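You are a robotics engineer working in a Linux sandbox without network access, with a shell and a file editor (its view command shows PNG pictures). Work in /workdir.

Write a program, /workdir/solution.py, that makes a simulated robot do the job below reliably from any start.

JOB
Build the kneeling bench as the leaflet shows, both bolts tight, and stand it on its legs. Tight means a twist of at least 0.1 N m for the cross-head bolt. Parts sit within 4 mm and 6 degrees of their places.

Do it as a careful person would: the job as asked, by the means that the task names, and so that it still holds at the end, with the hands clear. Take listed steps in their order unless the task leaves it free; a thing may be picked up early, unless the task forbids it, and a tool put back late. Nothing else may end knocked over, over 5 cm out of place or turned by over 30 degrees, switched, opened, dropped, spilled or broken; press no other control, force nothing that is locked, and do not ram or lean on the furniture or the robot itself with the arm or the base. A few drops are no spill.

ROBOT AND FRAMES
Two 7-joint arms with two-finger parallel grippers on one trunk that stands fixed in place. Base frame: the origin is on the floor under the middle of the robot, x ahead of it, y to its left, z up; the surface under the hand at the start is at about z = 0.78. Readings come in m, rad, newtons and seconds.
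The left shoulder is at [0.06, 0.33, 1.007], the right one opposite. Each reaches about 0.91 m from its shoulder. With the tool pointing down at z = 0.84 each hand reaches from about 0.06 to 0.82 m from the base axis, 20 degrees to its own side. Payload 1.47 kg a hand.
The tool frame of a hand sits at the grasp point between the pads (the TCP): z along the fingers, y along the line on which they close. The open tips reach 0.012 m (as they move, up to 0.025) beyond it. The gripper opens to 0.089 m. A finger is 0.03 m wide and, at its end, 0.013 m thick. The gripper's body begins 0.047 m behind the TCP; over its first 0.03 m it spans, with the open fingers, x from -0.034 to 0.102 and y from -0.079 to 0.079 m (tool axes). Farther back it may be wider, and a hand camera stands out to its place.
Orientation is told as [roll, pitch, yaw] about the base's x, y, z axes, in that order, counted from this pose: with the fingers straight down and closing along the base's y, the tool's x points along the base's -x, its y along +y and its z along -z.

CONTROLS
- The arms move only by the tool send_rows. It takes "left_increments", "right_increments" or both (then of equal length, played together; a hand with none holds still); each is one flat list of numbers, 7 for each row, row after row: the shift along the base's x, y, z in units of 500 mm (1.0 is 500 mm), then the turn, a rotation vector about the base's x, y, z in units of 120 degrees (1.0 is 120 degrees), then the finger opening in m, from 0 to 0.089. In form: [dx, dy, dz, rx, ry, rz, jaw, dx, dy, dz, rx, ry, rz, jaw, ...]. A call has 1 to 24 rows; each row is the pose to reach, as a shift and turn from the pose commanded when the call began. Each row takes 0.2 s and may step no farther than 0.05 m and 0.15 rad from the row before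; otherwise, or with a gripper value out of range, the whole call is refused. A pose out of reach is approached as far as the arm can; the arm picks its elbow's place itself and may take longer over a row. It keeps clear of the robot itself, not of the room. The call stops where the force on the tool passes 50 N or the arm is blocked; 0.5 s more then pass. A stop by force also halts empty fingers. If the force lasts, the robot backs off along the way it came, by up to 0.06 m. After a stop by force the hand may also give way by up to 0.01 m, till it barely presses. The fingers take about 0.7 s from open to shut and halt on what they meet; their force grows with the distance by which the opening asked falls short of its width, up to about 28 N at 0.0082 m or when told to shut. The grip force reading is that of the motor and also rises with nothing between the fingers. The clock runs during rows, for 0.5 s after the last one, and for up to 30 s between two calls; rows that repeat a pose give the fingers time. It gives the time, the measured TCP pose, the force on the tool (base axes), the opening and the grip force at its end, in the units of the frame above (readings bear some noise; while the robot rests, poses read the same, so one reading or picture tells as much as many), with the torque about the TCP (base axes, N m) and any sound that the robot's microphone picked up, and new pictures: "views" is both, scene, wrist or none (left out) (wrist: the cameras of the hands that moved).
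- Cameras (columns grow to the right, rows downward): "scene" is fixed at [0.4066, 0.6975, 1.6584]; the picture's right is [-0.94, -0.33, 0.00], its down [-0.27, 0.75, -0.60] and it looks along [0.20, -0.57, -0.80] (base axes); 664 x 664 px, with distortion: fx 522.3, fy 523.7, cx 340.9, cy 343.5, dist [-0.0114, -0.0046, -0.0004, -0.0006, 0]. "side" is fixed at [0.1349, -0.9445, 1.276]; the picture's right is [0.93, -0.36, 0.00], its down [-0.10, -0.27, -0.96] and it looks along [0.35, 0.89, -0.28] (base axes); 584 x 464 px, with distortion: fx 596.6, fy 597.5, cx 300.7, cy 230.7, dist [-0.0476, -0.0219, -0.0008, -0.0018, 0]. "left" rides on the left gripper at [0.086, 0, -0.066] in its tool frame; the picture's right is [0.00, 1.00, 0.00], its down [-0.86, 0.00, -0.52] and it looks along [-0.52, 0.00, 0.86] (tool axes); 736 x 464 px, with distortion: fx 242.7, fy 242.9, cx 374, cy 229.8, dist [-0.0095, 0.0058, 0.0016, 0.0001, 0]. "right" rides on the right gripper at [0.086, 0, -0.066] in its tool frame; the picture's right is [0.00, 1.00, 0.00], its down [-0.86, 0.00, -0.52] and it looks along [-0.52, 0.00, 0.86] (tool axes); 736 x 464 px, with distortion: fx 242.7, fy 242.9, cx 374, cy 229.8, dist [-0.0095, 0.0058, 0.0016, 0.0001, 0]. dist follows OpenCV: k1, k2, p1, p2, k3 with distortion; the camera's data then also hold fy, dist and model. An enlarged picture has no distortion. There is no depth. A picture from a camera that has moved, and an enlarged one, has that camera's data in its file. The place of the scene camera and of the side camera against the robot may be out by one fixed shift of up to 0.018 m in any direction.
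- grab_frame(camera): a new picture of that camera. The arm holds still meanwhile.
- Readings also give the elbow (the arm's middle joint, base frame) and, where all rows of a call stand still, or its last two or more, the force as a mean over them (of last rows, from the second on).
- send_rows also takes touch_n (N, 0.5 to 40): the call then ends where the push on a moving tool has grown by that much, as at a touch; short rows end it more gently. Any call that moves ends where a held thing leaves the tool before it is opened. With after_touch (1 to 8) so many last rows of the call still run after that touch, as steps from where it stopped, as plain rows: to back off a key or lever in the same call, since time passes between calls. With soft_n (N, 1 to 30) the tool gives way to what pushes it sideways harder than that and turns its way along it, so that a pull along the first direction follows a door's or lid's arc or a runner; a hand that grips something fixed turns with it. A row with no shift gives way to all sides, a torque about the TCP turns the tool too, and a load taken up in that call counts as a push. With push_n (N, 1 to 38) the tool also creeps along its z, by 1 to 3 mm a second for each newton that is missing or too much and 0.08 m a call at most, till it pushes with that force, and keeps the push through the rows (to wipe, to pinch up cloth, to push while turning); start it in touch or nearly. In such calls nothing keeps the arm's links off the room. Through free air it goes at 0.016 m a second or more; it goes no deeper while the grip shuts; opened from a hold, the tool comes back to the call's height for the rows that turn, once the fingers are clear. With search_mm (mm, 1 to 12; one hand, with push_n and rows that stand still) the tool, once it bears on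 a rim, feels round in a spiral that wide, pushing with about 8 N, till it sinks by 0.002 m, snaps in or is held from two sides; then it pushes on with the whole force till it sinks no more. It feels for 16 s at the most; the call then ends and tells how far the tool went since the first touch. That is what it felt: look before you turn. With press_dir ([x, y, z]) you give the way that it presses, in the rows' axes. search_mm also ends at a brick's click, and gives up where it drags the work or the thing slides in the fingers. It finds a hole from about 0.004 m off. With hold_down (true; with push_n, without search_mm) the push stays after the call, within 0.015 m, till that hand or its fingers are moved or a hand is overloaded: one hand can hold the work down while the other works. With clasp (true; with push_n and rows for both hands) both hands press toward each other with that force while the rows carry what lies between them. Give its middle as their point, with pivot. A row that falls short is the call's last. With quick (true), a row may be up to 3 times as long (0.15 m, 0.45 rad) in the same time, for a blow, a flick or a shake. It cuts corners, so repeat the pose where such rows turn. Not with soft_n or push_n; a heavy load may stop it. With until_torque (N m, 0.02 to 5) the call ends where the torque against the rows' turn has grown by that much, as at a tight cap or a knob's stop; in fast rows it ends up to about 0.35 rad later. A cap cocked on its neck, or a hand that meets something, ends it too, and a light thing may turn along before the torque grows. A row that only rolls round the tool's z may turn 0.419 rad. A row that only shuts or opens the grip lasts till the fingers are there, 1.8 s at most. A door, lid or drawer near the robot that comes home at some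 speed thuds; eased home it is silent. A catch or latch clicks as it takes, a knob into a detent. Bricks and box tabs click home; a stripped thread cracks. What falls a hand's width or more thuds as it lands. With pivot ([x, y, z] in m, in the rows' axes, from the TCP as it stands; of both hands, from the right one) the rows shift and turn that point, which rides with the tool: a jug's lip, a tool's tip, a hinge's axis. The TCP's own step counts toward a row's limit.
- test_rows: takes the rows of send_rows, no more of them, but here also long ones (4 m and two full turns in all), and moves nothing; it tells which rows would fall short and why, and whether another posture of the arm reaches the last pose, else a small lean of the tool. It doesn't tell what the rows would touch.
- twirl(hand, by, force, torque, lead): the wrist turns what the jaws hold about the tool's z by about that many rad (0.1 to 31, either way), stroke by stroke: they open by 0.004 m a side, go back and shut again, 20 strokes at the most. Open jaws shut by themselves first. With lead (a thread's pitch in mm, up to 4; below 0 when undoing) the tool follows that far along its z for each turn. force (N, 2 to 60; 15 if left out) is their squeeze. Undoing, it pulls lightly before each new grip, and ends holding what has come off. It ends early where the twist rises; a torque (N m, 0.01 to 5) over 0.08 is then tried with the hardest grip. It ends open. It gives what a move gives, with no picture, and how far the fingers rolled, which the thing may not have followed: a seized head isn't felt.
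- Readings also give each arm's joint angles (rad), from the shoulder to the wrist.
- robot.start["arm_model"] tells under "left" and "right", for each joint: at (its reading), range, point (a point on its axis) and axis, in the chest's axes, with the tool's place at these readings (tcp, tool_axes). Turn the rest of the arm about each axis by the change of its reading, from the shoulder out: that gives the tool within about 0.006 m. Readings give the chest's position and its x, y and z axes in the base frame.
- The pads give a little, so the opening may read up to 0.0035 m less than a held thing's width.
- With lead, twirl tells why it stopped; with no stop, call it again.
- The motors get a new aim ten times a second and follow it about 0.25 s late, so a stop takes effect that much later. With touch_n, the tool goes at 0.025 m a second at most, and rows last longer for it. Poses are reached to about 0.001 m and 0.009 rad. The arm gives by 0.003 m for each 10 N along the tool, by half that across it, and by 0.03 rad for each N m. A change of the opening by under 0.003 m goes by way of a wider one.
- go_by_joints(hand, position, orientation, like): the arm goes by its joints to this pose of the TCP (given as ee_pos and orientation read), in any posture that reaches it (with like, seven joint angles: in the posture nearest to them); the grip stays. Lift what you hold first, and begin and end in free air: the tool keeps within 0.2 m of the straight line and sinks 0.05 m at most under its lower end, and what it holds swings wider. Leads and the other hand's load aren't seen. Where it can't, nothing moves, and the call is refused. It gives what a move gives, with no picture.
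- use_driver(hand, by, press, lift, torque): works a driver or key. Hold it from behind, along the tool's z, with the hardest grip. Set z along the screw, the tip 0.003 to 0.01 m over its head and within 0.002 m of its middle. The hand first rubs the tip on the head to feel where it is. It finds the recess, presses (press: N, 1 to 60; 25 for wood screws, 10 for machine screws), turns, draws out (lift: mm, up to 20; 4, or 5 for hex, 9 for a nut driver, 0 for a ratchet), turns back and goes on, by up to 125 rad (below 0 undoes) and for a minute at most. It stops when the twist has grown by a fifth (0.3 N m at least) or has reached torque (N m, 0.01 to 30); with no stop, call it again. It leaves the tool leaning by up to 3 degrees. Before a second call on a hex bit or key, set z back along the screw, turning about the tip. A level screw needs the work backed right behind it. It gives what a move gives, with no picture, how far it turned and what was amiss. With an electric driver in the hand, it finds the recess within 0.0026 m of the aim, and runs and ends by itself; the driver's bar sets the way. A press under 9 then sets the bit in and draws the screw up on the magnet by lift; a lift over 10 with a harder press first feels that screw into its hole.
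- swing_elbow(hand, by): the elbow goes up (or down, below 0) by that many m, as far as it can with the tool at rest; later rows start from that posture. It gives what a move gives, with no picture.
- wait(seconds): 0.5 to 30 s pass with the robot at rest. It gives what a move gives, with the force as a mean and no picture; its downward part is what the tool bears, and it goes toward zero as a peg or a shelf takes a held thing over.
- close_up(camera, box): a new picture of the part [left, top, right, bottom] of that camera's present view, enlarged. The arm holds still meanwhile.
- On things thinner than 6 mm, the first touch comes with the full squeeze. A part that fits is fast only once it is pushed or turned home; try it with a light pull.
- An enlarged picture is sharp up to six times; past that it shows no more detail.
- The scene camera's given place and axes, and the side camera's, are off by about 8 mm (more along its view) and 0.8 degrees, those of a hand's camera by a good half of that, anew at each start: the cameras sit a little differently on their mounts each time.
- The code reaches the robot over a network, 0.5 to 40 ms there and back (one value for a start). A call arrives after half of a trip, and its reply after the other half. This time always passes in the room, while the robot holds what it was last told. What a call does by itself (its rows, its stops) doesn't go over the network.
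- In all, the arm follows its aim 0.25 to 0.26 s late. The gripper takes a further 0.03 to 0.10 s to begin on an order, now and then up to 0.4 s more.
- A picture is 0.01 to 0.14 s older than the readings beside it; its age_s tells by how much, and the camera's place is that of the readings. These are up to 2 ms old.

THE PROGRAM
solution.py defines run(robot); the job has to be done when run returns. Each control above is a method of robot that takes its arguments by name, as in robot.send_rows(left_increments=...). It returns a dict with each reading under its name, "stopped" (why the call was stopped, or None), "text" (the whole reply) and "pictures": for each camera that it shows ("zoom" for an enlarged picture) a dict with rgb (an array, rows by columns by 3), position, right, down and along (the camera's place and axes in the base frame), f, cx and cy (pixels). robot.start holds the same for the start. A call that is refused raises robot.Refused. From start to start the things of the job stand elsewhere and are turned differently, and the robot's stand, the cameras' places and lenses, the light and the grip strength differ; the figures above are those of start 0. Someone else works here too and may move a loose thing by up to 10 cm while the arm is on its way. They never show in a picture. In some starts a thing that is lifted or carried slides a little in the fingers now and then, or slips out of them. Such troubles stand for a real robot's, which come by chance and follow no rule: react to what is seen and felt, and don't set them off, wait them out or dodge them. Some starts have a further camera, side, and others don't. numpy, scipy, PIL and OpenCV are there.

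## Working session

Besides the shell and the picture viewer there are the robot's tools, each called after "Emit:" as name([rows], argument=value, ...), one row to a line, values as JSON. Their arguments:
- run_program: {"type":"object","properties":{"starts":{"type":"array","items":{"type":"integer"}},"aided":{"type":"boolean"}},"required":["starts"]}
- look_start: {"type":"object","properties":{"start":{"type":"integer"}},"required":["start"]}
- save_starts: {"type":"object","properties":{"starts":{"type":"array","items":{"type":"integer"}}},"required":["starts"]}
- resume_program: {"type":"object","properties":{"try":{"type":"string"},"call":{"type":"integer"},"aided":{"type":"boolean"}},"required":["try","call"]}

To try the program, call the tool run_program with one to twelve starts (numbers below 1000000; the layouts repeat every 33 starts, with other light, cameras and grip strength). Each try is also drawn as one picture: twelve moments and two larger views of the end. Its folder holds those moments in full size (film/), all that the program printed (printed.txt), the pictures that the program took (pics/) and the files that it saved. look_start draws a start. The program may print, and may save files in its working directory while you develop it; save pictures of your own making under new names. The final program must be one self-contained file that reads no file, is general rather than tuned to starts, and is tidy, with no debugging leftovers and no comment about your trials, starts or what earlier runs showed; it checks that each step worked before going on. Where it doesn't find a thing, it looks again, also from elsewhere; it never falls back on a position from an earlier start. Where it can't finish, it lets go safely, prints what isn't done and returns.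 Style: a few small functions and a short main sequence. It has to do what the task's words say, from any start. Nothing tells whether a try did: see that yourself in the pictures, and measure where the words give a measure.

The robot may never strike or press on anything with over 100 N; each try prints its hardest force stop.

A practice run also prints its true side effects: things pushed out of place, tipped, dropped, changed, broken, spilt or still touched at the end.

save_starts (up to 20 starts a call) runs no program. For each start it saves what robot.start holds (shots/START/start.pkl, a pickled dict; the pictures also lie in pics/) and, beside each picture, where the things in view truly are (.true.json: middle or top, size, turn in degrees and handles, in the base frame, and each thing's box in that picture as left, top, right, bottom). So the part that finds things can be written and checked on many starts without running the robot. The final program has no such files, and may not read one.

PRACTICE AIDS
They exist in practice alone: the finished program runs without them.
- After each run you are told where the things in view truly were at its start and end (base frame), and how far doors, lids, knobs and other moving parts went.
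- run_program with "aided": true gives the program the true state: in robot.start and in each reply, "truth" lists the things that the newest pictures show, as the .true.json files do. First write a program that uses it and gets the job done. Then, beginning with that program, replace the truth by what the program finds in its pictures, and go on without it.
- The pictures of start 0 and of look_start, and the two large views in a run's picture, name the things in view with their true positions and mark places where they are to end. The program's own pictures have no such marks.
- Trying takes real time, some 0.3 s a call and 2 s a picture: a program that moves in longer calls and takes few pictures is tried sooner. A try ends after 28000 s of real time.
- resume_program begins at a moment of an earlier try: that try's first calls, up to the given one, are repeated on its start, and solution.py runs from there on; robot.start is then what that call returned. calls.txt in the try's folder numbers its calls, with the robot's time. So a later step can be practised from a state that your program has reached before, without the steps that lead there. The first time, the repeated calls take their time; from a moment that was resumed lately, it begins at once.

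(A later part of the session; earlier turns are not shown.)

```bash
cd /workdir; wc -l src/*.py; cat src/g_steps.py
```

```text
  133 src/a_geometry.py
  146 src/b_parts.py
  258 src/c_robot.py
  130 src/d_plan.py
  229 src/e_fit.py
  286 src/f_sight.py
  597 src/g_steps.py
   77 src/h_main.py
 1856 total


# ---------------------------------------------------------------- picking up and putting in

def approach(rig, part, plan_for, rise):
    """Bring the best hand over a part, looking again until the part is where it was thought to be."""
    for _ in range(5):
        plan = plan_for()
        if plan.hand is None:
            part.lost = not part.carrier
            raise Trouble(f"no hand can get at the {part.kind.name}")
        if plan.hand is part.carrier:
            return plan
        expected, tool = plan.ways[0][0], plan.ways[0][0] @ plan.grip.pose
        part.put(expected, part.carrier)
        plan.hand.jaw = plan.grip.jaw
        travel(plan.hand, tool + way_up(tool) * rise)
        above = plan.hand.pose
        if not part.fitted:
            sight(plan.hand, part)
        if part.pose.near(expected, 0.008) and plan.hand.pose.near(above, 0.002):
            return plan
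    raise Trouble(f"the {part.kind.name} does not stay in its place")


def close_on(hand, part, grip):
    """Go down to a grip and shut the fingers, which centre the part between them."""
    goal, hand.wide = part.pose @ grip.pose, grip.jaw
    up = way_up(goal)
    hand.settle(goal + up * (up @ (hand.pose.p - goal.p)))
    if hand.move(goal + up * 0.002, 0.025, touch_n=6):
        raise Trouble(f"the fingers met something above the {part.kind.name}")
    hand.settle(goal)
    hand.grip(0)
    if not -0.004 < hand.opening - grip.width < 0.003:
        part.lost = True
        raise Trouble(f"the fingers did not close on the {part.kind.name}")
    error, part.source = goal.p - hand.pose.p, part.pose
    part.put(hand.pose @ grip.pose.inv + (error - (error @ goal.y) * goal.y), hand)


def pick(rig, part, plan_for, rise, lift):
    plan = approach(rig, part, plan_for, rise)
    if part.fitted:
        raise Trouble(f"the {part.kind.name} is in the bench already")
    if not part.carrier:
        close_on(plan.hand, part, plan.grip)
        plan.hand.shift(UP * lift, 0.05)
    sight_held(plan.hand)
    return plan


def bring(hand, place):
    """Carry the held part to a place in the seat's frame, and check both the seat and the hold once more there."""
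    seat = hand.rig.seat
    travel(hand, seat.pose @ place @ hand.held.local.inv)
    if not seat_stays(hand):
        inspect(hand)
        travel(hand, seat.pose @ place @ hand.held.local.inv)
    sight_held(hand)


def feel(hand, spot, lift):
    """Touch a spot with the held part's lead, which tells how far down that is, and lift it again."""
    part = hand.held
    hand.shift(at_height(spot - part.lead, 0))
    if not hand.shift(UP * (spot[2] - 0.02 - part.lead[2]), 0.025, touch_n=3):
        raise Trouble(f"the {part.kind.name} does not meet what is under it")
    part.put(part.pose + UP * (spot[2] - part.lead[2]), hand)
    hand.shift(UP * lift)


def insert(hand, goal, way, depth, offsets, force, firm):
    """Feel the held part into an opening that begins so deep before a goal; on the rim, try a little aside."""
    part, lead = hand.held, hand.held.kind.lead
    to_go = lambda: (goal @ lead - part.lead) @ way
    if hand.move((goal + -way * (depth + 0.003)) @ part.local.inv, 0.025, part.lead, touch_n=2 * force):
        raise Trouble(f"the {part.kind.name} met something early")
    for offset in offsets:
        before = goal + (offset - way * (depth + 0.003))
        hand.settle(before @ part.local.inv, before @ lead)
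        hand.shift(way * (to_go() - depth + 0.0075), 0.015, touch_n=force)
        if to_go() < depth - 0.0045:
            hand.shift(way * (to_go() + 0.001), 0.025, touch_n=firm)
            if to_go() < max(0.004, 0.15 * depth):
                return
        hand.shift(way * (to_go() - depth - 0.003))
    raise Trouble(f"the {part.kind.name} does not go in")


def let_go(hand, pose, carrier, retreat):
    """Open the fingers on a part that now rests in a pose, and draw them away."""
    part = hand.held
    hand.grip(hand.wide)
    part.put(pose, carrier)
    hand.shift(retreat)


def put_back(hand):
    """Return the held part to the place from which it was taken."""
    part = hand.held
    if part.kind is DRIVER:
        return put_driver_back(hand.rig)
    travel(hand, (part.source + UP * 0.025) @ part.local.inv)
    hand.shift(-UP * 0.035, 0.025, touch_n=3)
    let_go(hand, part.source, None, UP * 0.06)


def relay(rig, part, grips, spots, plan_from):
    """Set a part down on the seat, at the spot from which it can best be taken anew."""
    seat = rig.seat
    plan_to = lambda spot: choose(rig, part, grips, 0.06, upright_ways(part, seat.pose @ spot, 0.05))

    def cost(spot):
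        total = crowding(rig, part, seat.pose @ spot + UP * 0.012)
        for plan in (plan_to, lambda spot: plan_from(seat.pose @ spot)):
            total += plan(spot).cost if total < np.inf else 0
        return total

    spot = min(spots, key=cost)
    plan = pick(rig, part, lambda: plan_to(spot), 0.06, 0.03)
    hand, spot = plan.hand, seat.pose.inv @ plan.ways[1][0]
    bring(hand, spot + UP * 0.025)
    hand.move((seat.pose @ spot + -UP * 0.006) @ part.local.inv, 0.025, touch_n=3)
    let_go(hand, seat.pose @ spot, None, -0.05 * hand.pose.z)


def around(a, b, count):
    """Offsets in steps of two vectors, nearest first."""
    steps = sorted(itertools.product(range(-3, 4), repeat=2), key=lambda step: np.hypot(step[0], 1.1 * step[1]))
    return [i * a + j * b for i, j in steps[:1] + steps[:count]]


def moves(rig, kind, places, plan_for):
    """Parts of a kind with their places on the seat, one pair after the other until all are fitted."""
    for _ in range(6):
        parts = [part for part in rig.all(kind) if not part.fitted]
        free = [place for place in places if all(length(place - part.local.p) > 0.03 for part in rig.fitted(kind))]
        if not parts:
            return
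        cost = {(i, j): min(plan_for(part, place).cost, 1e3) for i, part in enumerate(parts) for j, place in enumerate(free)}
        pairs = min((list(enumerate(order)) for order in itertools.permutations(range(len(free)), len(parts))),
                    key=lambda pairs: sum(map(cost.get, pairs)))
        i, j = min(pairs, key=lambda pair: (not parts[pair[0]].carrier, parts[pair[0]].pose.z[2] > 0.9, cost[pair]))
        yield parts[i], free[j]
    raise Trouble(f"a {kind.name} does not stay in its place")


# ---------------------------------------------------------------- the legs

def corner_grip(side, yaw, lean):
    """A slanting grip over one of the leg's top corners, which also suits a leg that stands on its side."""
    tool = tool_down((0, 0.065 * side, 0.165 - 0.009 * side), yaw, -side * np.sign(yaw) * lean)
    return Grip(tool + 0.03 * tool.z, 8 * lean ** 2, 0.018, 0.04)


ACROSS = (np.pi / 2, -np.pi / 2)
LEG_GRIPS = ([pinch(UP * depth, yaw, lean, 0.018, 0.04) for yaw in ACROSS
              for depth, lean in ((0.117, 0), (0.12, 0.15), (0.124, 0.3), (0.12, -0.15), (0.124, -0.3), (0.13, 0.45))]
             + [corner_grip(side, yaw, lean) for side in (-1, 1) for yaw in ACROSS for lean in (0.65, 0.8, 0.95)])
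MORTISE_GRIPS = [pinch(-0.005 * UP, yaw, way * np.pi / 4, 0.022, 0.029, -way * FINGER_HALF,
                       Pose(0.011 * UP, turn(Y * face))) for face in ACROSS for yaw in ACROSS for way in (-1, 1)]


def take_deeper(hand, plan):
    """If the held leg has slid far, stand it on the seat and move the barely opened fingers down to their grip."""
    leg = hand.held
    if (leg.pose @ plan.grip.pose).p[2] < hand.pose.p[2] - 0.012:
        hand.shift(-UP * 0.04, 0.025, touch_n=2)
        leg.put(flat(leg.pose.p, heading(leg.pose.x)))
        hand.grip(0.025)
        close_on(hand, leg, plan.grip)
        hand.shift(UP * 0.031, 0.05)
        sight_held(hand)


def lower_leg(hand, goal):
    """Feel one corner of the tipped leg into its slot, draw it to the slot's end and let the other corner follow."""
    leg, tip, beside = hand.held, goal.x * 0.09, 0.015 * np.sign((hand.shoulder - goal.p) @ goal.x) * goal.x
    tipped = (goal + (0.005 * UP - 0.01 * goal.y)).turned(-tip, goal @ LEG.lead)
    hand.move((tipped + (beside + UP * 0.035)) @ leg.local.inv, 0.06, leg.lead)
    feel(hand, at_height(leg.lead, SEAT_TOP), 0.005)
    insert(hand, tipped, -UP, 0.007, [k * 0.0006 * goal.x for k in (0, 1, -1, 0, 2, -2, 3, -3)], 3.5, 5)
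    entered = hand.pose
    hand.shift(0.022 * goal.y, 0.015, touch_n=1.5)
    if hand.pose.near(entered, 0.009):
        hand.move(entered + 0.013 * goal.y, 0.015, touch_n=2.5)
    if not hand.move(leg.pose.turned(tip, leg.lead) @ leg.local.inv, 0.025, leg.lead, touch_n=3.5):
        hand.shift(UP * (goal.p[2] - leg.pose.p[2]), 0.015, touch_n=3.5)
    sight_held(hand)
    if leg.lead[2] > SEAT_TOP - 0.002:
        raise Trouble("the leg has slid up in the fingers instead of going into its slot")
    hand.grip(0.025)


def set_legs(rig):
    """Both legs go into their slots with the tall edge away from the robot; one that lies flat is first set on edge."""
    seat = rig.seat
    plan_for = lambda leg, slot, source=None: choose(rig, leg, LEG_GRIPS, 0.075,
                                                     upright_ways(leg, seat.pose @ Pose(slot), 0.075), source=source)
    on_edge = [flat([x, 0, 0.065], yaw) @ Pose(R=turn(X * side)) @ Pose(-0.08 * UP)
               for x in (-0.05, 0.05) for yaw in np.arange(8) * np.pi / 4 for side in ACROSS]
    for leg, slot in moves(rig, LEG, SLOTS, plan_for):
        if plan_for(leg, slot).hand is None:
            relay(rig, leg, MORTISE_GRIPS, on_edge, lambda source: plan_for(leg, slot, source))
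        plan = pick(rig, leg, lambda: plan_for(leg, slot), 0.075, 0.031)
        hand = plan.hand
        bring(hand, Pose(slot + UP * 0.042))
        take_deeper(hand, plan)
        lower_leg(hand, seat.pose @ Pose(slot))
        let_go(hand, seat.pose @ Pose(slot), seat, UP * 0.075)
        inspect(hand, LEG)


# ---------------------------------------------------------------- the locking bar

def bar_grips(offsets, sides, leans):
    grips = [pinch(np.array([offset, 0, -0.0055]), side, lean, 0.036, 0.046)
             for offset in offsets for side in sides for lean in leans]
    return [grip._replace(cost=grip.cost + 30 * abs(grip.pose.p[0] - offsets[0])) for grip in grips]


TAIL_GRIPS = bar_grips([-0.1], [np.pi], [-0.18])


def slide_bar(hand, end, along):
    """Push the held bar along its mortise, with a new start wherever it rubs."""
    for _ in range(4):
        if not hand.move(hand.rig.seat.pose @ in_mortise(end, along) @ hand.held.local.inv, 0.025, touch_n=2.5):
            return


def leave_bar(hand, end):
    seat = hand.rig.seat
    let_go(hand, seat.pose @ bar_rests(end, -end * (seat.pose.inv @ hand.held.pose.p)[0]), seat, UP * 0.06)
    inspect(hand, BAR)


def thread_bar(hand, end, touching):
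    """Feel the held bar's nose into the mortise that it is about to touch."""
    entered = hand.rig.seat.pose @ in_mortise(end, touching + 0.014)
    sight_held(hand)
    insert(hand, entered, entered.x, 0.014, around(0.003 * UP, 0.003 * entered.y, 5), 2.5, 2.5)


def lay_flat(rig, bar):
    """Tip a bar that stands on its edge so far that it sinks onto its face as the fingers draw away."""
    grips = [pinch(np.array([along, 0, 0.004]), yaw, lean, 0.018, 0.03, frame=Pose(R=ON_EDGE.T))
             for along in (0, 0.04, -0.04) for yaw in (0, np.pi) for lean in (0, 0.3, -0.3)]
    tipped = lambda: [[(pose + UP * 0.003).turned(side * 0.6 * pose.x, pose.p)]
                      for pose in bar.alike(bar.pose) for side in (-1, 1)]
    plan = approach(rig, bar, lambda: choose(rig, bar, grips, 0.06, tipped()), 0.06)
    close_on(plan.hand, bar, plan.grip)
    plan.hand.move(plan.ways[1][0] @ plan.grip.pose)
    let_go(plan.hand, bar.pose, None, -0.06 * plan.hand.pose.z)
    locate(rig, bar)


def start_bar(rig):
    """Push the bar through the first leg; if no hand can do that at once, lay it across the seat first."""
    seat, bar = rig.seat, rig.one(BAR)
    if abs(bar.pose.z[2]) < 0.5:
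        return lay_flat(rig, bar)

    def plan_for(source=None):
        lanes = [[seat.pose @ in_mortise(end, along) for along in (FIRST_LEG - 0.02, THROUGH)] for end in (-1, 1)]
        return choose(rig, bar, TAIL_GRIPS, 0.06, [lane for lane in lanes if crowding(rig, bar, lane[0]) < np.inf],
                      source=source)

    if plan_for().cost > (1e3 if bar.carrier else 8):
        relay(rig, bar, bar_grips((0, -0.04, -0.08, -0.11, -0.135), (0, np.pi), (0, 0.2, -0.2, 0.35)),
              [flat([0, y, 0.009], yaw) for y in (0.025, 0.045) for yaw in (0.85, 1.0, 1.15, np.pi / 2, -1.0)], plan_for)
    plan = pick(rig, bar, plan_for, 0.06, 0.025)
    hand, end = plan.hand, np.sign((seat.pose.inv @ plan.ways[1][0]).p[0])
    travel(hand, plan.ways[1][0] @ bar.local.inv)
    thread_bar(hand, end, FIRST_LEG)
    slide_bar(hand, end, THROUGH)
    leave_bar(hand, end)


def draw_bar(rig):
    """One stroke that brings the threaded bar nearer to its place, by a grip between the legs where there is room."""
    seat, bar = rig.seat, rig.one(BAR)
    if bar.local.p[0] * bar.local.x[0] > 0.01:
        bar.put(bar.alike(bar.pose)[1], seat)
    end = -np.sign(bar.local.x[0])
    along = -end * bar.local.p[0]
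    goal = min(along + 0.118, 0.0 if along > THROUGH - 0.005 else SECOND_LEG - 0.01)
    middle = -(along + goal) / 2
    grips = bar_grips([middle + 0.026], [np.pi], [0]) + bar_grips([middle - 0.026], [0], [0])
    if along < THROUGH - 0.04:
        goal, grips = THROUGH, TAIL_GRIPS
    plan = approach(rig, bar, lambda: choose(rig, bar, grips, 0.06, [[seat.pose @ in_mortise(end, goal)]]), 0.06)
    hand = plan.hand
    close_on(hand, bar, plan.grip)
    hand.settle(seat.pose @ in_mortise(end, along) @ bar.local.inv)
    if along < SECOND_LEG + 0.004 < goal:
        slide_bar(hand, end, SECOND_LEG - 0.008)
        thread_bar(hand, end, SECOND_LEG)
    slide_bar(hand, end, goal)
    if goal == 0 and length(bar.pose.p - seat.pose @ in_mortise(end, goal).p) < 0.004:
        hand.settle(seat.pose @ bar_rests(end, goal) @ bar.local.inv + UP * 0.0005)
    leave_bar(hand, end)


def fit_bar(rig):
    """The bar goes through both legs until its holes lie over the inserts."""
    bar = rig.one(BAR)
    for _ in range(8):
        holes = np.sort(bar.local @ BAR_HOLES, axis=0) - INSERTS
        if rig.fitted(BOLT) or (bar.fitted and np.abs(holes[:, 0]).max() < 0.0012 and np.abs(holes[:, 1]).max() < 0.002):
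            return
        (draw_bar if bar.fitted else start_bar)(rig)
    raise Trouble("the bar's holes do not come over the inserts")


# ---------------------------------------------------------------- the bolts

def lying_grips(height, below, leans, width, jaw):
    """Grips for a round thing that lies flat: the fingers slant toward its tip, with one corner just below its axis."""
    return [pinch(-below * UP, yaw, way * lean, width, jaw, -way * FINGER_HALF, Pose(UP * height, turn(-Y * np.pi / 2)))
            for lean in leans for yaw, way in ((np.pi, 1), (0, -1))]


BOLT_GRIPS = [pinch(-0.0075 * UP, 0, lean, 0.011, 0.024, -0.018 * lean) for lean in (0, 0.15, 0.3, 0.45)]
LYING_BOLT_GRIPS = lying_grips(-0.0025, 0.0037, (0.57, 0.78, 1.0), 0.011, 0.018)
DRIVER_GRIPS = [pinch(UP * 0.13, 0, lean, 0.028, 0.044, -0.028 * lean)
                for lean in (0, 0.15, 0.3, 0.45, -0.3, -0.45, -0.6, -0.7)]
LYING_DRIVER_GRIPS = [grip for height in (0.13, 0.165) for grip in lying_grips(height, 0.009, (0.3, 0.6, 0.9), 0.028, 0.038)]
TWIST = 0.2


def plan_bolt(rig, bolt, hole, source=None):
    """How to take a bolt to its hole; a slanting grip ends short, and the bolt slides down the rest of the way."""
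    grips = BOLT_GRIPS if (source or bolt.pose).z[2] > 0.9 else LYING_BOLT_GRIPS
    for short in (0, 0.013, 0.018, 0.022):
        plan = choose(rig, bolt, grips, 0.05, upright_ways(bolt, rig.seat.pose @ Pose(hole + UP * short), 0.05), source=source)
        if plan.hand:
            break
    return plan


def set_bolts(rig):
    """Both bolts go through the bar's holes onto the inserts; one that lies awkwardly is first laid on the seat."""
    seat = rig.seat
    holes = [at_height(hole, BOLT_LOOSE) for hole in rig.one(BAR).local @ BAR_HOLES]
    for bolt, hole in moves(rig, BOLT, holes, functools.partial(plan_bolt, rig)):
        if plan_bolt(rig, bolt, hole).hand is None:
            relay(rig, bolt, lying_grips(-0.0025, 0.0037, (-0.6, -0.3, 0.3), 0.011, 0.018),
                  [flat([0, 0.05, 0], yaw) @ BOLT.rests[1] for yaw in (0, np.pi / 2, np.pi)],
                  functools.partial(plan_bolt, rig, bolt, hole))
        plan = pick(rig, bolt, lambda: plan_bolt(rig, bolt, hole), 0.05, 0.03)
        hand, place = plan.hand, seat.pose.inv @ plan.ways[1][0]
        bring(hand, place.at_height(BOLT_LOOSE + 0.04))
        mouth = seat.pose @ at_height(place.p, BAR_TOP)
        seen, match = find_hole(hand.look(mouth, 0.03), mouth, 0.003, 0.005)
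        goal = seat.pose @ place + (seen - mouth) * (match > 0.8)
        insert(hand, goal, -UP, BAR_TOP + 0.039 - place.p[2], around(0.0008 * X, 0.0008 * Y, 13), 2.5, 4)
        let_go(hand, seat.pose @ place.at_height(BOLT_LOOSE), seat, UP * 0.05)
        inspect(hand, BOLT)


def rolling(start, goal, spin, pivot):
    """Poses that roll the tool about a pivot; a tool that only rolls about itself may take longer steps."""
    poses = glide(start, goal, 0.25, spin, pivot)
    only_rolls = all(length(a.p - b.p) < 0.0008 and length(a.z - b.z) < 0.01 for a, b in zip(poses, poses[1:]))
    return poses[::-2][::-1] if only_rolls else poses


def in_recess(driver, bolt):
    miss = driver.lead - bolt.pose.p
    return abs(miss[2] + RECESS) < 0.002 and length(miss[:2]) < 0.0025


def centre_on(hand, bolt):
    """Share the error by which the recess has drawn the tip aside between the driver's slant and the bolt's place."""
    driver, grip = hand.held, hand.pose.p
    miss, arm = at_height(driver.lead - bolt.pose.p, 0), driver.lead - grip
    driver.put(driver.pose.turned(cross(miss / 2, arm) / (arm @ arm), grip), hand)
    bolt.put(bolt.pose + miss / 2, bolt.carrier)
    return miss


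def turn_driver(hand, bolt, angle, wait, press, **options):
    """Press the held driver on a bolt, giving way to its recess once it is in, and turn it clockwise."""
    driver = hand.held
    start = hand.pose + (centre_on(hand, bolt) if in_recess(driver, bolt) else at_height(bolt.pose.p - driver.lead, 0))
    poses = rolling(start, start.turned(-UP * angle, bolt.pose.p), -angle, bolt.pose.p)
    return hand.follow([start] * wait + poses + poses[-1:], push_n=press, press_dir=list(-UP), **options)


def draw_tight(hand, bolt):
    """Turn on in small steps until the twist is reached, then ease back so that the tip comes free; true if it was."""
    twist = lambda: (hand.read("moment") + cross(hand.pose.p - hand.held.pose.p, hand.read("force")))[2]
    for _ in range(8):
        if twist() < TWIST:
            turn_driver(hand, bolt, 0.07, 2, 12)
    tight = twist() >= TWIST
    for _ in range(6):
        if twist() > 0.05:
            turn_driver(hand, bolt, -0.04, 2, 12)
    return tight


def has_slid(driver):
    """Whether the driver has slid so far down in the fingers that it needs a new grip."""
    return driver.carrier is not None and length(driver.local.p) > 0.171


def screw(hand, bolt, yaw):
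    """Half turns with the driver, for as long as its tip finds the recess; true once the twist is reached."""
    driver, sighted, misses = hand.held, bolt.pose.p, 0
    for _ in range(5 + round(2 * (bolt.local.p[2] - BOLT_TIGHT) / PITCH)):
        above = flat(bolt.pose.p + UP * 0.005, yaw) @ driver.local.inv
        hand.follow(rolling(hand.pose, above, hand.spin_to(above), driver.lead))
        hand.settle(above, above @ driver.local.p)
        for angle, wait in ((0.8, 4), (np.pi - 0.8, 1)):
            resists = turn_driver(hand, bolt, angle, wait, 8, until_torque=0.12)
            if driver.lead[2] < bolt.pose.p[2] - RECESS - 0.002 or length((driver.lead - sighted)[:2]) > 0.005:
                return False
            if resists and draw_tight(hand, bolt):
                return True
        misses = 0 if in_recess(driver, bolt) else misses + 1
        if not misses:
            centre_on(hand, bolt)
            head = np.clip(driver.lead[2] + RECESS, SEAT_TOP + BOLT_TIGHT, bolt.pose.p[2])
            bolt.put(bolt.pose.at_height(head), bolt.carrier)
        if misses > 1 or length((bolt.pose.p - sighted)[:2]) > 0.003:
            break
        hand.shift(UP * (bolt.pose.p[2] + 0.005 - driver.lead[2]), 0.06)
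    return False


def aim_at(hand, bolt, offset):
    """Look closely at the held driver's tip and at a bolt's head."""
    hand.shift(bolt.pose.p + UP * 0.025 - hand.held.lead)
    head = agreed(sight_tip(hand, bolt.pose.p), find_head, bolt.pose.p, 0.4)
    if head is None:
        raise Trouble("the bolt's head is not to be seen")
    bolt.put(Pose(head + offset, bolt.pose.R), bolt.carrier)


def drive(hand, bolt):
    """Drive a bolt until the twist is felt with its head down on the bar, or at least some way."""
    rig, driver, yaw, height = hand.rig, hand.held, heading(hand.held.pose.x), bolt.pose.p[2]
    feel_bar = lambda: feel(hand, rig.seat.pose @ [0.7 * bolt.local.p[0], 0, BAR_TOP], 0.03)
    for offset in around(0.002 * unit(at_height(hand.pose.x, 0)), 0.0018 * hand.pose.y, 5):
        feel_bar()
        if has_slid(driver):
            return
        aim_at(hand, bolt, offset)
        twisted, pressing = screw(hand, bolt, yaw), hand.pose
        hand.shift(UP * (bolt.pose.p[2] + 0.02 - driver.lead[2]), 0.05)
        if twisted:
            feel_bar()
            if -0.004 < (pressing @ driver.local.p)[2] - SEAT_TOP - BAR_TOP < 0.003:
                return rig.tight.append(bolt)
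        if bolt.pose.p[2] < height - 0.001:
            return
        bring(hand, rig.seat.pose.inv @ flat(bolt.pose.p + UP * 0.03, yaw))
    raise Trouble("a bolt does not draw tight")


def put_driver_back(rig):
    driver = rig.one(DRIVER)
    grips = lambda: DRIVER_GRIPS if driver.pose.z[2] > 0.9 else LYING_DRIVER_GRIPS
    plan = pick(rig, driver, lambda: choose(rig, driver, grips(), 0.06, upright_ways(driver, rig.driver_home, 0.09)), 0.06, 0.04)
    hand, home = plan.hand, plan.ways[1][0]
    travel(hand, (home + UP * 0.09) @ driver.local.inv)
    sight_held(hand)
    hole = home @ (0.064 * UP)
    feel(hand, hole + 0.016 * unit(at_height(hole - rig.one(POWER_DRIVER).pose.p, 0)), 0.026)
    hand.shift(at_height(hole - driver.lead, 0))
    seen = agreed(sight_tip(hand, hole), find_hole, hole, 0.25)  # a hand that leans far does not see the hole
    rig.driver_home = home = Pose(at_height(hole if seen is None else seen, DRIVER_TIP), home.R)
    insert(hand, home, -UP, 0.064, around(0.002 * X, 0.002 * Y, 13), 3.5, 5)
    let_go(hand, home, None, UP * 0.075)
    sight(hand, driver)


def tighten(rig):
    """The hand driver draws both bolts tight and goes back into its block."""
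    driver = rig.one(DRIVER)
    over = lambda bolt: [[pose @ flat(yaw=-k * np.pi / 4) for k in range(5)] for pose in driver.alike(flat(bolt.pose.p))]
    at_home = lambda: not driver.carrier and length(driver.middle - rig.driver_home @ DRIVER.boxes[0][0]) < 0.015

    def plan_for():
        plan = choose(rig, driver, DRIVER_GRIPS, 0.085, *map(over, loose))
        return plan if plan.hand else choose(rig, driver, DRIVER_GRIPS, 0.085, over(loose[0]))

    for _ in range(14):
        loose = [bolt for bolt in rig.all(BOLT) if bolt not in rig.tight]
        loose.sort(key=lambda bolt: -length(bolt.pose.p - rig.driver_home.p))
        if not at_home() and not (loose and driver.carrier and not has_slid(driver) and plan_for().hand):
            put_driver_back(rig)
        elif loose:
            plan = pick(rig, driver, plan_for, 0.075, 0.085)
            bring(plan.hand, rig.seat.pose.inv @ plan.ways[1][0] + UP * 0.03)
            drive(plan.hand, loose[0])
        else:
            return
    raise Trouble("the driver does not stay in the fingers or in its block")


# ---------------------------------------------------------------- turning the bench over

BAR_ROLL_GRIPS = [pinch(UP * 0.0035, yaw, lean, 0.036, 0.058) for yaw in (0, np.pi) for lean in (0, 0.2, -0.2)]
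EDGE_ROLL_GRIPS = [pinch(-UP * depth, yaw, lean, 0.02, 0.042, frame=Pose([0, -0.08, -0.01], turn(X * np.pi / 2)))
                   ._replace(cost=3 * lean ** 2) for yaw in (0, np.pi)
                   for depth, lean in ((0.056, 0), (0.05, 0.25), (0.05, -0.25), (0.044, 0.5), (0.044, -0.5))]


def can_follow(hand, poses):
    sparse = [poses[round(k)] for k in np.linspace(0, len(poses) - 1, 24)]
    return "every row is in reach" in hand.rig.robot.test_rows(**hand.rows(sparse))["text"]


def roll_angle(seat):
    return np.arctan2(-seat.pose.y[2], seat.pose.z[2])


def ground(seat):
    """The place on the table over which the bench is centred."""
    return flat(at_height((seat.pose @ rolled(roll_angle(seat)).inv).p, TABLE), heading(seat.pose.x))


def roll_poses(seat, shift, yaw, end):
    """The seat's poses as it rolls on to an angle, just clear of the table; the place shifts and turns early on."""
    early = np.clip(np.linspace(0, 4, 29), 0, 1)
    angles = np.interp(np.arange(29), [4 * (length(shift) > 0), 28], [roll_angle(seat), end])
    return [ground(seat) @ flat(share * shift, share * yaw) @ rolled(angle, 0.007) for share, angle in zip(early, angles)]


def roll_options(rig, end, grips, back):
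    """Ways to roll the bench on to an angle that touch nothing: cost, hand, grip and where it goes."""
    bench, others = rig.riders(rig.seat), rig.boxes(rig.seat)[1:]
    for along, across, yaw in itertools.product((0, 0.04, -0.04, 0.07), (0, -0.02, -0.04, 0.02), (0, 0.15, -0.15)):
        shift = np.array([along, across, 0])
        poses = roll_poses(rig.seat, shift, yaw, end)[::4]
        free = gaps(np.concatenate([placed(bench, pose) for pose in poses[1:]]), others)
        if free.min() < 0.004:
            continue
        for hand, grip in itertools.product(rig.hands, grips):
            tool = [pose @ grip.pose for pose in poses]
            tool += [tool[0] + UP * 0.08, tool[-1] @ Pose(-UP * back)]
            reach = min(hand.spare_reach(pose) for pose in tool)
            room = gaps(np.concatenate([hand.boxes(pose, 0.05) for pose in tool]), others)
            if reach > 0.005 and room.min() > 0.004:
                cost = grip.cost + (0.03 / reach) ** 2 + np.sum((0.01 / free) ** 2) + (hand.roll(tool[0]) / 2.3) ** 4
                yield cost + 12 * length(shift) + 100 * max(across, 0) + 5 * abs(yaw), hand, grip, shift, yaw


def way_out(hand, pose, back):
    """Poses that draw the open fingers back off the bench, and then up while they swing to point down."""
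    free = pose @ Pose(-UP * back)
    return glide(pose, free, 0.05) + glide(free, hand.drawn_in(tool_down(at_height(free.p, TRAVEL), tool_yaw(free))), 0.12)


def plan_roll(rig, end, grips, back):
    """The best way to roll the bench that the arm can follow; its ways are the seat's pose and where the bench goes."""
    for hand in rig.hands:
        park(hand)
    for cost, hand, grip, shift, yaw in sorted(roll_options(rig, end, grips, back), key=first)[:80]:
        hand.jaw = grip.jaw
        tool = [pose @ grip.pose for pose in roll_poses(rig.seat, shift, yaw, end)]
        if can_follow(hand, route(hand, tool[0] + UP * 0.08) + tool + way_out(hand, tool[-1], back + 0.015)):
            return Plan(cost, hand, grip, [[rig.seat.pose], (shift, yaw)])
    raise Trouble("no hand can turn the bench")


def roll_bench(rig, end, short, grips, back):
    """Lift the bench a little, roll it almost to its next resting angle, set it down and look at it."""
    seat = rig.seat
    _, hand, grip, (_, (shift, yaw)) = approach(rig, seat, lambda: plan_roll(rig, end - short, grips, back), 0.08)
    path, rests = roll_poses(seat, shift, yaw, end - short), ground(seat) @ flat(shift, yaw) @ rolled(end)
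    close_on(hand, seat, grip)
    hand.settle(path[0] @ seat.local.inv)
    hand.follow([pose @ seat.local.inv for pose in path[1:]])
    hand.shift(-UP * 0.03, 0.02, touch_n=6)
    hand.grip(hand.wide)
    seat.put(rests)
    hand.follow(way_out(hand, hand.pose, back))
    views = look_down(rig, seat.middle)
    if refit(rig, views, seat, level_motions(0.025, 0.08), 11) < SURE:
        locate(rig, seat, views)


def stand_up(rig):
    """Two quarter turns toward the robot: by the bar onto its side, then by the seat's edge onto its legs."""
    for _ in range(5):
        if rig.seat.pose.z[2] > 0.5:
            roll_bench(rig, ON_SIDE, 0.05, BAR_ROLL_GRIPS, 0.04)
        elif rig.seat.pose.z[2] > -0.5:
            roll_bench(rig, STANDING, 0.015, EDGE_ROLL_GRIPS, 0.065)
        else:
            return
    raise Trouble("the bench does not stay on its legs")
```

```bash
cd /workdir; cat src/h_main.py
```

```text
# ---------------------------------------------------------------- the job

def get_ready(rig):
    if rig.driver_home is None:
        del rig.parts[1:]
        find_seat(rig)
        survey(rig)


def back_away(hand, keep=True):
    """Get a hand clear of the work; a part that it cannot keep is set down, and is then to be looked for."""
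    rig, part = hand.rig, hand.held
    gripped = part and hand.opening > 0.004
    if gripped and keep and not part.lost and part.kind is not SEAT and not (part.kind is BAR and belongs(rig, part)):
        return
    if part:
        if gripped:
            hand.shift(-UP * 0.12, 0.025, touch_n=3)
        part.put(part.pose)
        part.lost = True
    if part or hand.pose.p[2] < TRAVEL:
        hand.grip(max(hand.jaw, hand.wide))
        with contextlib.suppress(Trouble):
            hand.move(hand.drawn_in(hand.pose @ Pose(-0.06 * UP), 0.005), 0.025, touch_n=10)


def recover(rig):
    """After a mishap: get the hands clear, and see anew where things are."""
    for hand in rig.hands:
        back_away(hand)
    if rig.driver_home is None:
        return
    for part in rig.parts:
        if part.lost:
            locate(rig, part)
    if len(rig.tight) == 2:
        return
    for hand in rig.hands:
        if hand.held and hand.held.kind in (BAR, DRIVER):
            with contextlib.suppress(Trouble):
                put_back(hand)
    if not any(hand.held for hand in rig.hands):
        hand = min(rig.hands, key=lambda hand: length(rig.seat.middle - hand.shoulder))
        inspect(hand, next((kind for kind in (BOLT, BAR) if rig.fitted(kind)), LEG))


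def finish(rig):
    for hand in rig.hands:
        back_away(hand, keep=False)
    for hand in rig.hands:
        park(hand)


STEPS = (("finding the parts", get_ready), ("setting the legs", set_legs), ("fitting the locking bar", fit_bar),
         ("putting the bolts in", set_bolts), ("tightening the bolts", tighten), ("standing the bench up", stand_up))


def run(robot):
    rig, done = Rig(robot), 0
    for attempt in range(10):
        try:
            if attempt:
                recover(rig)
            for done, (_, step) in enumerate(STEPS):
                step(rig)
            print("The bench is built, its bolts are tight and it stands on its legs.")
            break
        except Exception as trouble:
            print(f"Trouble with {STEPS[done][0]}: {trouble}")
    else:
        print("Not done:", ", ".join(name for name, _ in STEPS[done:]))
    try:
        finish(rig)
    except Exception as trouble:
        print(f"The hands are not back at rest: {trouble}")
```

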